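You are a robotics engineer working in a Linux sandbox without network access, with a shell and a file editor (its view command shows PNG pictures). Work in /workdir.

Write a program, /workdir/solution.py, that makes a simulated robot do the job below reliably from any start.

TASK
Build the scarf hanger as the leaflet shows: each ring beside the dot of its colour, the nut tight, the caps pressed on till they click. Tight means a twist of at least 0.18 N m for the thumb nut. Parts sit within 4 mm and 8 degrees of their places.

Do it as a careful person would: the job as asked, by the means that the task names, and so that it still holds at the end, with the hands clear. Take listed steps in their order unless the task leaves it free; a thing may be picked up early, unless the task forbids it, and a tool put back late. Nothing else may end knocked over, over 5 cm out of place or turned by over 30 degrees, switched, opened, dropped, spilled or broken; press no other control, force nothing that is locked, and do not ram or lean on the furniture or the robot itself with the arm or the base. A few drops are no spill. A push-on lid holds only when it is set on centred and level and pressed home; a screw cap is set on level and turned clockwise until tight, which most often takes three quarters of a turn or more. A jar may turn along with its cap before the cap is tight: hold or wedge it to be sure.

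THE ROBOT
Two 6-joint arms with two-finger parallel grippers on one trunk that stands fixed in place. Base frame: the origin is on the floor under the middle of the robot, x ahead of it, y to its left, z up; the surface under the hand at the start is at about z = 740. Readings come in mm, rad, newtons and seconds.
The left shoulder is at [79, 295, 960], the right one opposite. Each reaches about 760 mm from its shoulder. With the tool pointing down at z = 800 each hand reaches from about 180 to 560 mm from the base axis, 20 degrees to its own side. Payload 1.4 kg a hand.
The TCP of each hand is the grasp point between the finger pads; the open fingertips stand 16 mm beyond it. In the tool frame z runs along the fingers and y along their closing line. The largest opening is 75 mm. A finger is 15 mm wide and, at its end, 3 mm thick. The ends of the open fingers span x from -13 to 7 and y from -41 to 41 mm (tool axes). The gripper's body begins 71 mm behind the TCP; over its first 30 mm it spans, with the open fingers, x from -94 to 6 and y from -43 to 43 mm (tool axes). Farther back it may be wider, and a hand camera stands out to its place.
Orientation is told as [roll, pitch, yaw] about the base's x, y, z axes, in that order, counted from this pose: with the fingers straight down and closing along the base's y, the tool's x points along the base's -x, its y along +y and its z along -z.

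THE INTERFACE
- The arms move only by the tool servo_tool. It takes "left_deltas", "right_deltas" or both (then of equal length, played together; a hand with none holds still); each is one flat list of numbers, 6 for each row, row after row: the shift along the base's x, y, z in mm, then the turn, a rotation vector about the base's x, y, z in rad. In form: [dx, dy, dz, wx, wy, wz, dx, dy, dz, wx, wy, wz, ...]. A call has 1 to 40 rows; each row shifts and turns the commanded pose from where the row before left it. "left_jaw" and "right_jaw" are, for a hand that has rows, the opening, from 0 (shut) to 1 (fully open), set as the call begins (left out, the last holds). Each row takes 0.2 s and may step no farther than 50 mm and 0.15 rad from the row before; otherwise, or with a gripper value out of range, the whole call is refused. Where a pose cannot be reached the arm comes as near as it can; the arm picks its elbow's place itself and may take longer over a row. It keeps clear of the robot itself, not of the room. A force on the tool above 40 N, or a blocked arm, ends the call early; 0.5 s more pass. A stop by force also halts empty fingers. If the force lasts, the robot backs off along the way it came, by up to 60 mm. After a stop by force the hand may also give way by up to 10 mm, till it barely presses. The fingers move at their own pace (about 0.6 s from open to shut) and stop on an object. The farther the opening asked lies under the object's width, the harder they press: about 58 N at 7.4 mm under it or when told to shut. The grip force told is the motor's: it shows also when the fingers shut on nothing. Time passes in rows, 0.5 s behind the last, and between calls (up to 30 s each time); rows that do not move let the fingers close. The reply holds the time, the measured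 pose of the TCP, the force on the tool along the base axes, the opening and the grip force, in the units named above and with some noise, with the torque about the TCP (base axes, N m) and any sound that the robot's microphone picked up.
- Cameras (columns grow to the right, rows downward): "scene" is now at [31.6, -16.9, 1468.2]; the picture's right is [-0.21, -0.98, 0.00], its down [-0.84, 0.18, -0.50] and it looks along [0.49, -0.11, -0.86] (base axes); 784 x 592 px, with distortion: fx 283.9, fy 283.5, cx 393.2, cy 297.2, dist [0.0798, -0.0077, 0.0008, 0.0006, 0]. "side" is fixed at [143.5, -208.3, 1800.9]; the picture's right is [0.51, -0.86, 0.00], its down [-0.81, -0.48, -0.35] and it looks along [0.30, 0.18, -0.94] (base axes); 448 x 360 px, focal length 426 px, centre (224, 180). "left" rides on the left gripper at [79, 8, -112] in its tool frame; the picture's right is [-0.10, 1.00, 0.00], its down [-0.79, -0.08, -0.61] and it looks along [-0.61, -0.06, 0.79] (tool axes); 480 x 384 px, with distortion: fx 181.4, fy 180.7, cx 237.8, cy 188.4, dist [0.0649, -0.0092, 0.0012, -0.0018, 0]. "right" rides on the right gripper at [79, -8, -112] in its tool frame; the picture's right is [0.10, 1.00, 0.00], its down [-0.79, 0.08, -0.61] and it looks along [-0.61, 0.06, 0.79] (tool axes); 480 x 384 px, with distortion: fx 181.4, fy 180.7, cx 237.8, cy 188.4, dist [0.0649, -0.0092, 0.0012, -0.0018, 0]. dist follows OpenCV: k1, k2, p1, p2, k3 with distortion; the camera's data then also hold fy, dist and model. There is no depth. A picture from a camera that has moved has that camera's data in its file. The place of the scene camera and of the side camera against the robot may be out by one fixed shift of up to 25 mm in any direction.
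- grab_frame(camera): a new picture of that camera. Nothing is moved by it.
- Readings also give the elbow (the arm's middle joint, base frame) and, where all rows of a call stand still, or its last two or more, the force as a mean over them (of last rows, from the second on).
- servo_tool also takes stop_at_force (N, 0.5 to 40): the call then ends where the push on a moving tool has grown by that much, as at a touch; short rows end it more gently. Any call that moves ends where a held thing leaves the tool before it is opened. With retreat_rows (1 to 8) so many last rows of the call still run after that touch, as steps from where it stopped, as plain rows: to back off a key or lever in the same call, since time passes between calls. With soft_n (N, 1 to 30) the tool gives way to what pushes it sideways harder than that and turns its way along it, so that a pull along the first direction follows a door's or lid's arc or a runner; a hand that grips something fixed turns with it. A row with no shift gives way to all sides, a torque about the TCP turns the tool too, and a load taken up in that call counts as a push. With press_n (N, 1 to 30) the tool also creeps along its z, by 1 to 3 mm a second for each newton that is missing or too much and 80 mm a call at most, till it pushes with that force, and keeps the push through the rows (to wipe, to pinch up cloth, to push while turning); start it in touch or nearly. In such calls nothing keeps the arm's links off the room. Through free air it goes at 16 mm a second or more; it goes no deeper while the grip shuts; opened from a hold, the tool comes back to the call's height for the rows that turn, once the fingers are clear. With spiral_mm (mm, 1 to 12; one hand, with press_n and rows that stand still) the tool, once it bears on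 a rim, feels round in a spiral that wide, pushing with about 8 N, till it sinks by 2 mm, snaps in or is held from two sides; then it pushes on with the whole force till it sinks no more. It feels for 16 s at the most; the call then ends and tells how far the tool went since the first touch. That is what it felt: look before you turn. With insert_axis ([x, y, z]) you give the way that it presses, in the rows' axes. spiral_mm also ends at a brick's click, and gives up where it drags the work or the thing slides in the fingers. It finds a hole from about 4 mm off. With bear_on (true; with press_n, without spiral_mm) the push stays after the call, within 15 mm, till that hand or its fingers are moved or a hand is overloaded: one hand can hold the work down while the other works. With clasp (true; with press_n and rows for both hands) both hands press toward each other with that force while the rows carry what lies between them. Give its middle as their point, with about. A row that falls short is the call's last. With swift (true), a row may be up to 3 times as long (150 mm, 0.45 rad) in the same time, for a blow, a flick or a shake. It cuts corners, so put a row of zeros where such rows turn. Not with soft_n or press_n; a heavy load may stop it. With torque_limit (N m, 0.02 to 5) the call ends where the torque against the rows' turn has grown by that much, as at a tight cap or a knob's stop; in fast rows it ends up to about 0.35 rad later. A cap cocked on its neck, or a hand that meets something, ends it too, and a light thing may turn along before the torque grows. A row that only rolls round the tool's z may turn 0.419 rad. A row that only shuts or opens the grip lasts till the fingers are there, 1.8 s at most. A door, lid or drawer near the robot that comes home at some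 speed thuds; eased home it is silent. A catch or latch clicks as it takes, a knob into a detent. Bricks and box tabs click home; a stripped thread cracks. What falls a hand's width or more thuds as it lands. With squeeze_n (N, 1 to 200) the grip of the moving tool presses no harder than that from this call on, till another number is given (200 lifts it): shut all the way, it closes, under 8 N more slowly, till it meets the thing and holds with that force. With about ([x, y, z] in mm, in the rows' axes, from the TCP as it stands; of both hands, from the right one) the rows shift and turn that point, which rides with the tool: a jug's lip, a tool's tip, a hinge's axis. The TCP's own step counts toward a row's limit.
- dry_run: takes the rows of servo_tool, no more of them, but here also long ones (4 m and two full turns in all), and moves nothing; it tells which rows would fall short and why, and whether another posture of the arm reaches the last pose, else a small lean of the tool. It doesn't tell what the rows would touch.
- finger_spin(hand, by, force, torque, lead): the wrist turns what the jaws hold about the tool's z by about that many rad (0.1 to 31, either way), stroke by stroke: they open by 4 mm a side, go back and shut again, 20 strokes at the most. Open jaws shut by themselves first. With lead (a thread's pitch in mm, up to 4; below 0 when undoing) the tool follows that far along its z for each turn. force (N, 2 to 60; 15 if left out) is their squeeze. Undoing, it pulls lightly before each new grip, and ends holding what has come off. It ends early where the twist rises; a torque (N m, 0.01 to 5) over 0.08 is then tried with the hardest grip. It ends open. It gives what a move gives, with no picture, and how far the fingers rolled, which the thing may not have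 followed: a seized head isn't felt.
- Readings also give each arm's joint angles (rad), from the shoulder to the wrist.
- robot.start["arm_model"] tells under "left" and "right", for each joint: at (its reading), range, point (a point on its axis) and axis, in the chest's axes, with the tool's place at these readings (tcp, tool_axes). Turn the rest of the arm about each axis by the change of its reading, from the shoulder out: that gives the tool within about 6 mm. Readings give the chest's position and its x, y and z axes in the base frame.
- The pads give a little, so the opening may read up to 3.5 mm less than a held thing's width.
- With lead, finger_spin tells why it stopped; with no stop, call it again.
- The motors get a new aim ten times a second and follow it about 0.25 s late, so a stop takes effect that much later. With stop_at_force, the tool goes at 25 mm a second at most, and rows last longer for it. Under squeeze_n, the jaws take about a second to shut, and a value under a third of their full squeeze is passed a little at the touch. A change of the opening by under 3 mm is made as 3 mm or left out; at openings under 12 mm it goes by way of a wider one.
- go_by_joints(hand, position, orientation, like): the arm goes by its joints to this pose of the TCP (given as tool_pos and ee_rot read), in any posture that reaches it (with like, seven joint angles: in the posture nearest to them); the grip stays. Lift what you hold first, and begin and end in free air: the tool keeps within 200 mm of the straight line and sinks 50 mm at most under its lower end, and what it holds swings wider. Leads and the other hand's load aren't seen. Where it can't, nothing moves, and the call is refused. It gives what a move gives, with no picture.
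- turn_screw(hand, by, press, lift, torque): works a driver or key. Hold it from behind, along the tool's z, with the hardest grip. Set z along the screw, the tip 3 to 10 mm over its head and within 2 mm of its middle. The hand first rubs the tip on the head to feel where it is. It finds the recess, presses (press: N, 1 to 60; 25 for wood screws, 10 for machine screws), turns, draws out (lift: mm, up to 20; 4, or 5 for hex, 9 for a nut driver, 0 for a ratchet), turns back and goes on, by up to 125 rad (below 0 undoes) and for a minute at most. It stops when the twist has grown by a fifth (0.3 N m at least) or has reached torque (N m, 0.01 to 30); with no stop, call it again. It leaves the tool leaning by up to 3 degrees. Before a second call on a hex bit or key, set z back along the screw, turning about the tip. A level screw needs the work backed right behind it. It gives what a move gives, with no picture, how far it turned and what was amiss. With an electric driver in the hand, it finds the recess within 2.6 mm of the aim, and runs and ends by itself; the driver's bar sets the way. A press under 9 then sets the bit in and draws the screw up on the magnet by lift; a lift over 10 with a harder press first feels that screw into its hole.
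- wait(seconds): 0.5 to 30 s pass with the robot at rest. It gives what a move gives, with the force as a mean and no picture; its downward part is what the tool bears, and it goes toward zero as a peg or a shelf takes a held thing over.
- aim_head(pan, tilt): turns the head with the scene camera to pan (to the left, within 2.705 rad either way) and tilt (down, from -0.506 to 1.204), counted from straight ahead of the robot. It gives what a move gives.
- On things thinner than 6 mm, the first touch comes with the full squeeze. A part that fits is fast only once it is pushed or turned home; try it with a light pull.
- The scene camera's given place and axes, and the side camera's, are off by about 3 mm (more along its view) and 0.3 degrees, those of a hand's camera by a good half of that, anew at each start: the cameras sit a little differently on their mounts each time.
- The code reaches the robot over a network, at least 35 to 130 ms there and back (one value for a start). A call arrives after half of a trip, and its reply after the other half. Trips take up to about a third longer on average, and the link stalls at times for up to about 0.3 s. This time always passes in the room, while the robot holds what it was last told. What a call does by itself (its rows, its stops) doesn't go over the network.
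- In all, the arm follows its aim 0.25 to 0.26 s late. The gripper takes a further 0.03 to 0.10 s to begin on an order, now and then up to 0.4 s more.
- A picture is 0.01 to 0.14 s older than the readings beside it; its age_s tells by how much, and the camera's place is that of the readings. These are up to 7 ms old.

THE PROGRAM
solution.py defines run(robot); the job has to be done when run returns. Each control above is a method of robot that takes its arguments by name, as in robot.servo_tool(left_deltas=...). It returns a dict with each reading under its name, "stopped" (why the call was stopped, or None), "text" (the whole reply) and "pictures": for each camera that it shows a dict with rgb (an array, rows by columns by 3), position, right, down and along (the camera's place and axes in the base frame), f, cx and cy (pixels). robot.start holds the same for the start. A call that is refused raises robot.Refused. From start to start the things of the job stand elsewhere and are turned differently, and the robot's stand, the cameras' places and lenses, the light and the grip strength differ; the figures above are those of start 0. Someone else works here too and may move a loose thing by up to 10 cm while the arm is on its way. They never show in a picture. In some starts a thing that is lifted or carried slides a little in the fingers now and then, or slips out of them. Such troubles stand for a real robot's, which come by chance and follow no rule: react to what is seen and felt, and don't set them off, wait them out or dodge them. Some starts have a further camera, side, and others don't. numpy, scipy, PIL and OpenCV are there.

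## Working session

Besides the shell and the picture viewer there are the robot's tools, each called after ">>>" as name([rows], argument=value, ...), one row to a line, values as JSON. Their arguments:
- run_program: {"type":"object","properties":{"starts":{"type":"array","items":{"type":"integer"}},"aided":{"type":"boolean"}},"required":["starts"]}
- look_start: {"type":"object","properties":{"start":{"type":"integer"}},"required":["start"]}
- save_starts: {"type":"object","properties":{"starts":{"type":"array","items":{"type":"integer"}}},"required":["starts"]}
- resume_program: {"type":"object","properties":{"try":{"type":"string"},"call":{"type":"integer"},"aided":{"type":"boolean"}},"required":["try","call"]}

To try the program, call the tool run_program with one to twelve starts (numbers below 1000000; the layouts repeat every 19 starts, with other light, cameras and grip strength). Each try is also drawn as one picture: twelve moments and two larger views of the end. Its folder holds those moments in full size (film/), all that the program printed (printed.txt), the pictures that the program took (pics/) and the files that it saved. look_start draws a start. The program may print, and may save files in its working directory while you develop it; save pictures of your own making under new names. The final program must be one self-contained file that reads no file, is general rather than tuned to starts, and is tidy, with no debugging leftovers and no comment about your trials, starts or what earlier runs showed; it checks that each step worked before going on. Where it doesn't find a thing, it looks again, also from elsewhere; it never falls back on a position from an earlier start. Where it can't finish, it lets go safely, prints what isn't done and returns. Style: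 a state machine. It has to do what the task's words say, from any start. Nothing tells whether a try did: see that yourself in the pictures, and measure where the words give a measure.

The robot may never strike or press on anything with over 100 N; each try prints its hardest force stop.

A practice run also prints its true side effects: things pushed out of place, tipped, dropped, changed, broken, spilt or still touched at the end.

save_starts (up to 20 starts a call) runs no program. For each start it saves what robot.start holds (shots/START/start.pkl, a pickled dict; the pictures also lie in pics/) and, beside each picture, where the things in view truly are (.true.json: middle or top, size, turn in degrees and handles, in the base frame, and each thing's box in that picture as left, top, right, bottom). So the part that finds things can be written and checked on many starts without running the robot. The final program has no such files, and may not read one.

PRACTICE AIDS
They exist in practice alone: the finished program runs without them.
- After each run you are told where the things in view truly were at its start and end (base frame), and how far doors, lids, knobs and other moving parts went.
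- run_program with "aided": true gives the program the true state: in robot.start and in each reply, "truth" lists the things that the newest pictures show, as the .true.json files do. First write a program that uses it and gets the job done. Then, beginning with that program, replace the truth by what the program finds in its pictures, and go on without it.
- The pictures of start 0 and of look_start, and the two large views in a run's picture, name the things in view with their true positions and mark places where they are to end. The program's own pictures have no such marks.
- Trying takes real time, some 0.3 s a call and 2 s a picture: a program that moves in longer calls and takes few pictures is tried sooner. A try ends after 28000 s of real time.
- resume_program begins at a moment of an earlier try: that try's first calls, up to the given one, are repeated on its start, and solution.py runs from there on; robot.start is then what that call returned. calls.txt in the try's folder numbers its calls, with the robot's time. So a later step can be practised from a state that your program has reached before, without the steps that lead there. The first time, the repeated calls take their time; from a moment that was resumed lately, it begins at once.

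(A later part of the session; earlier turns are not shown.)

View /workdir/tmp/b.png

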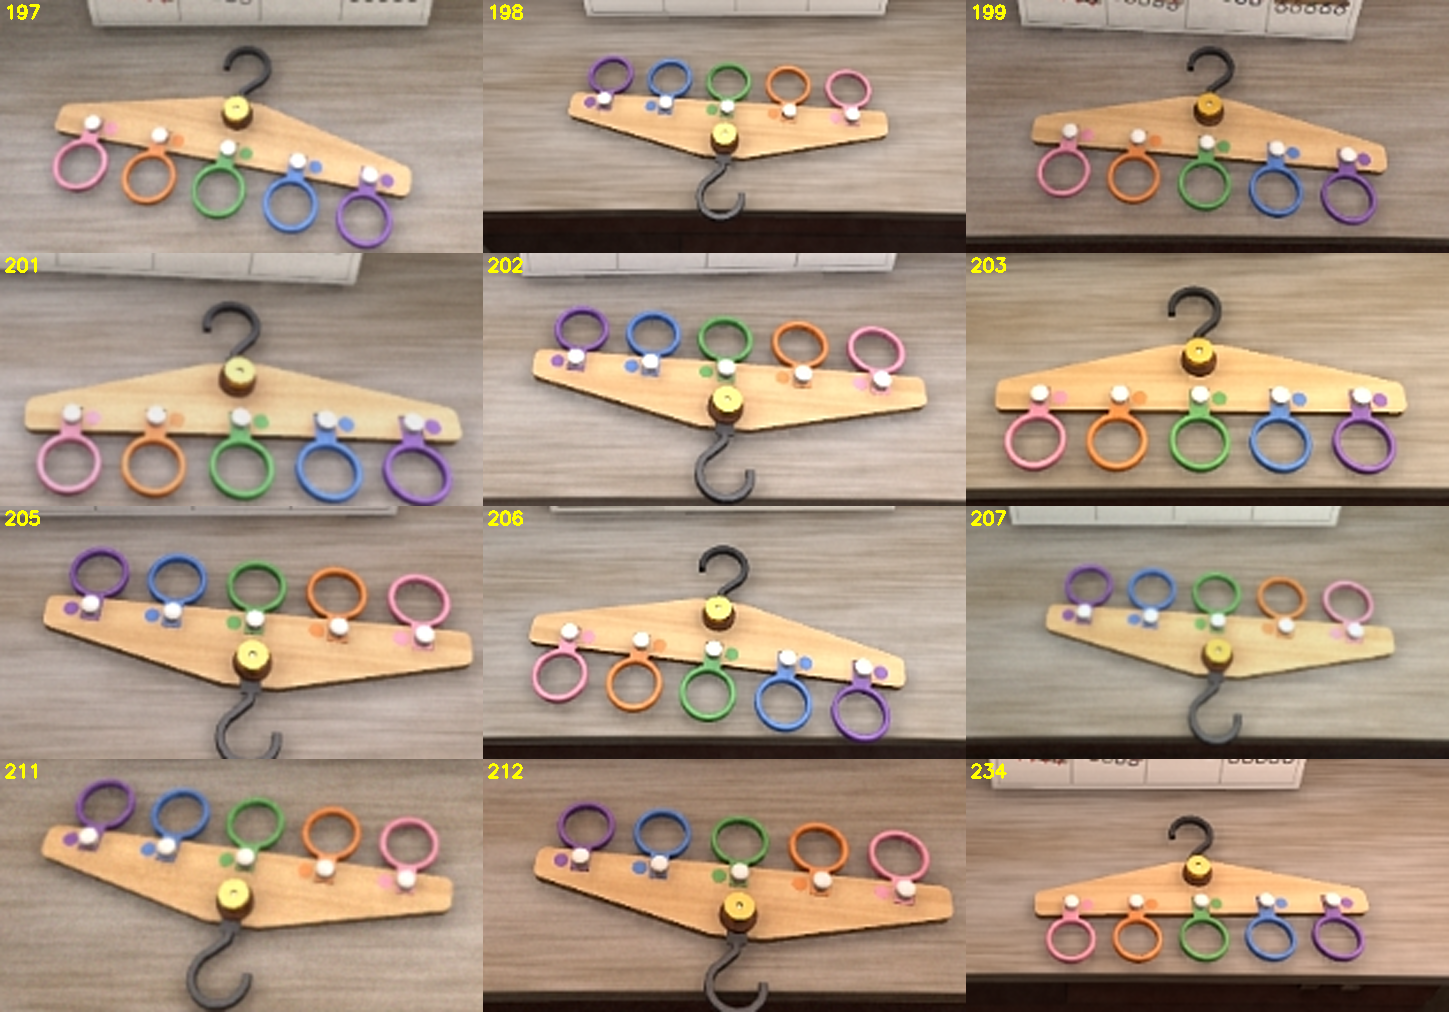

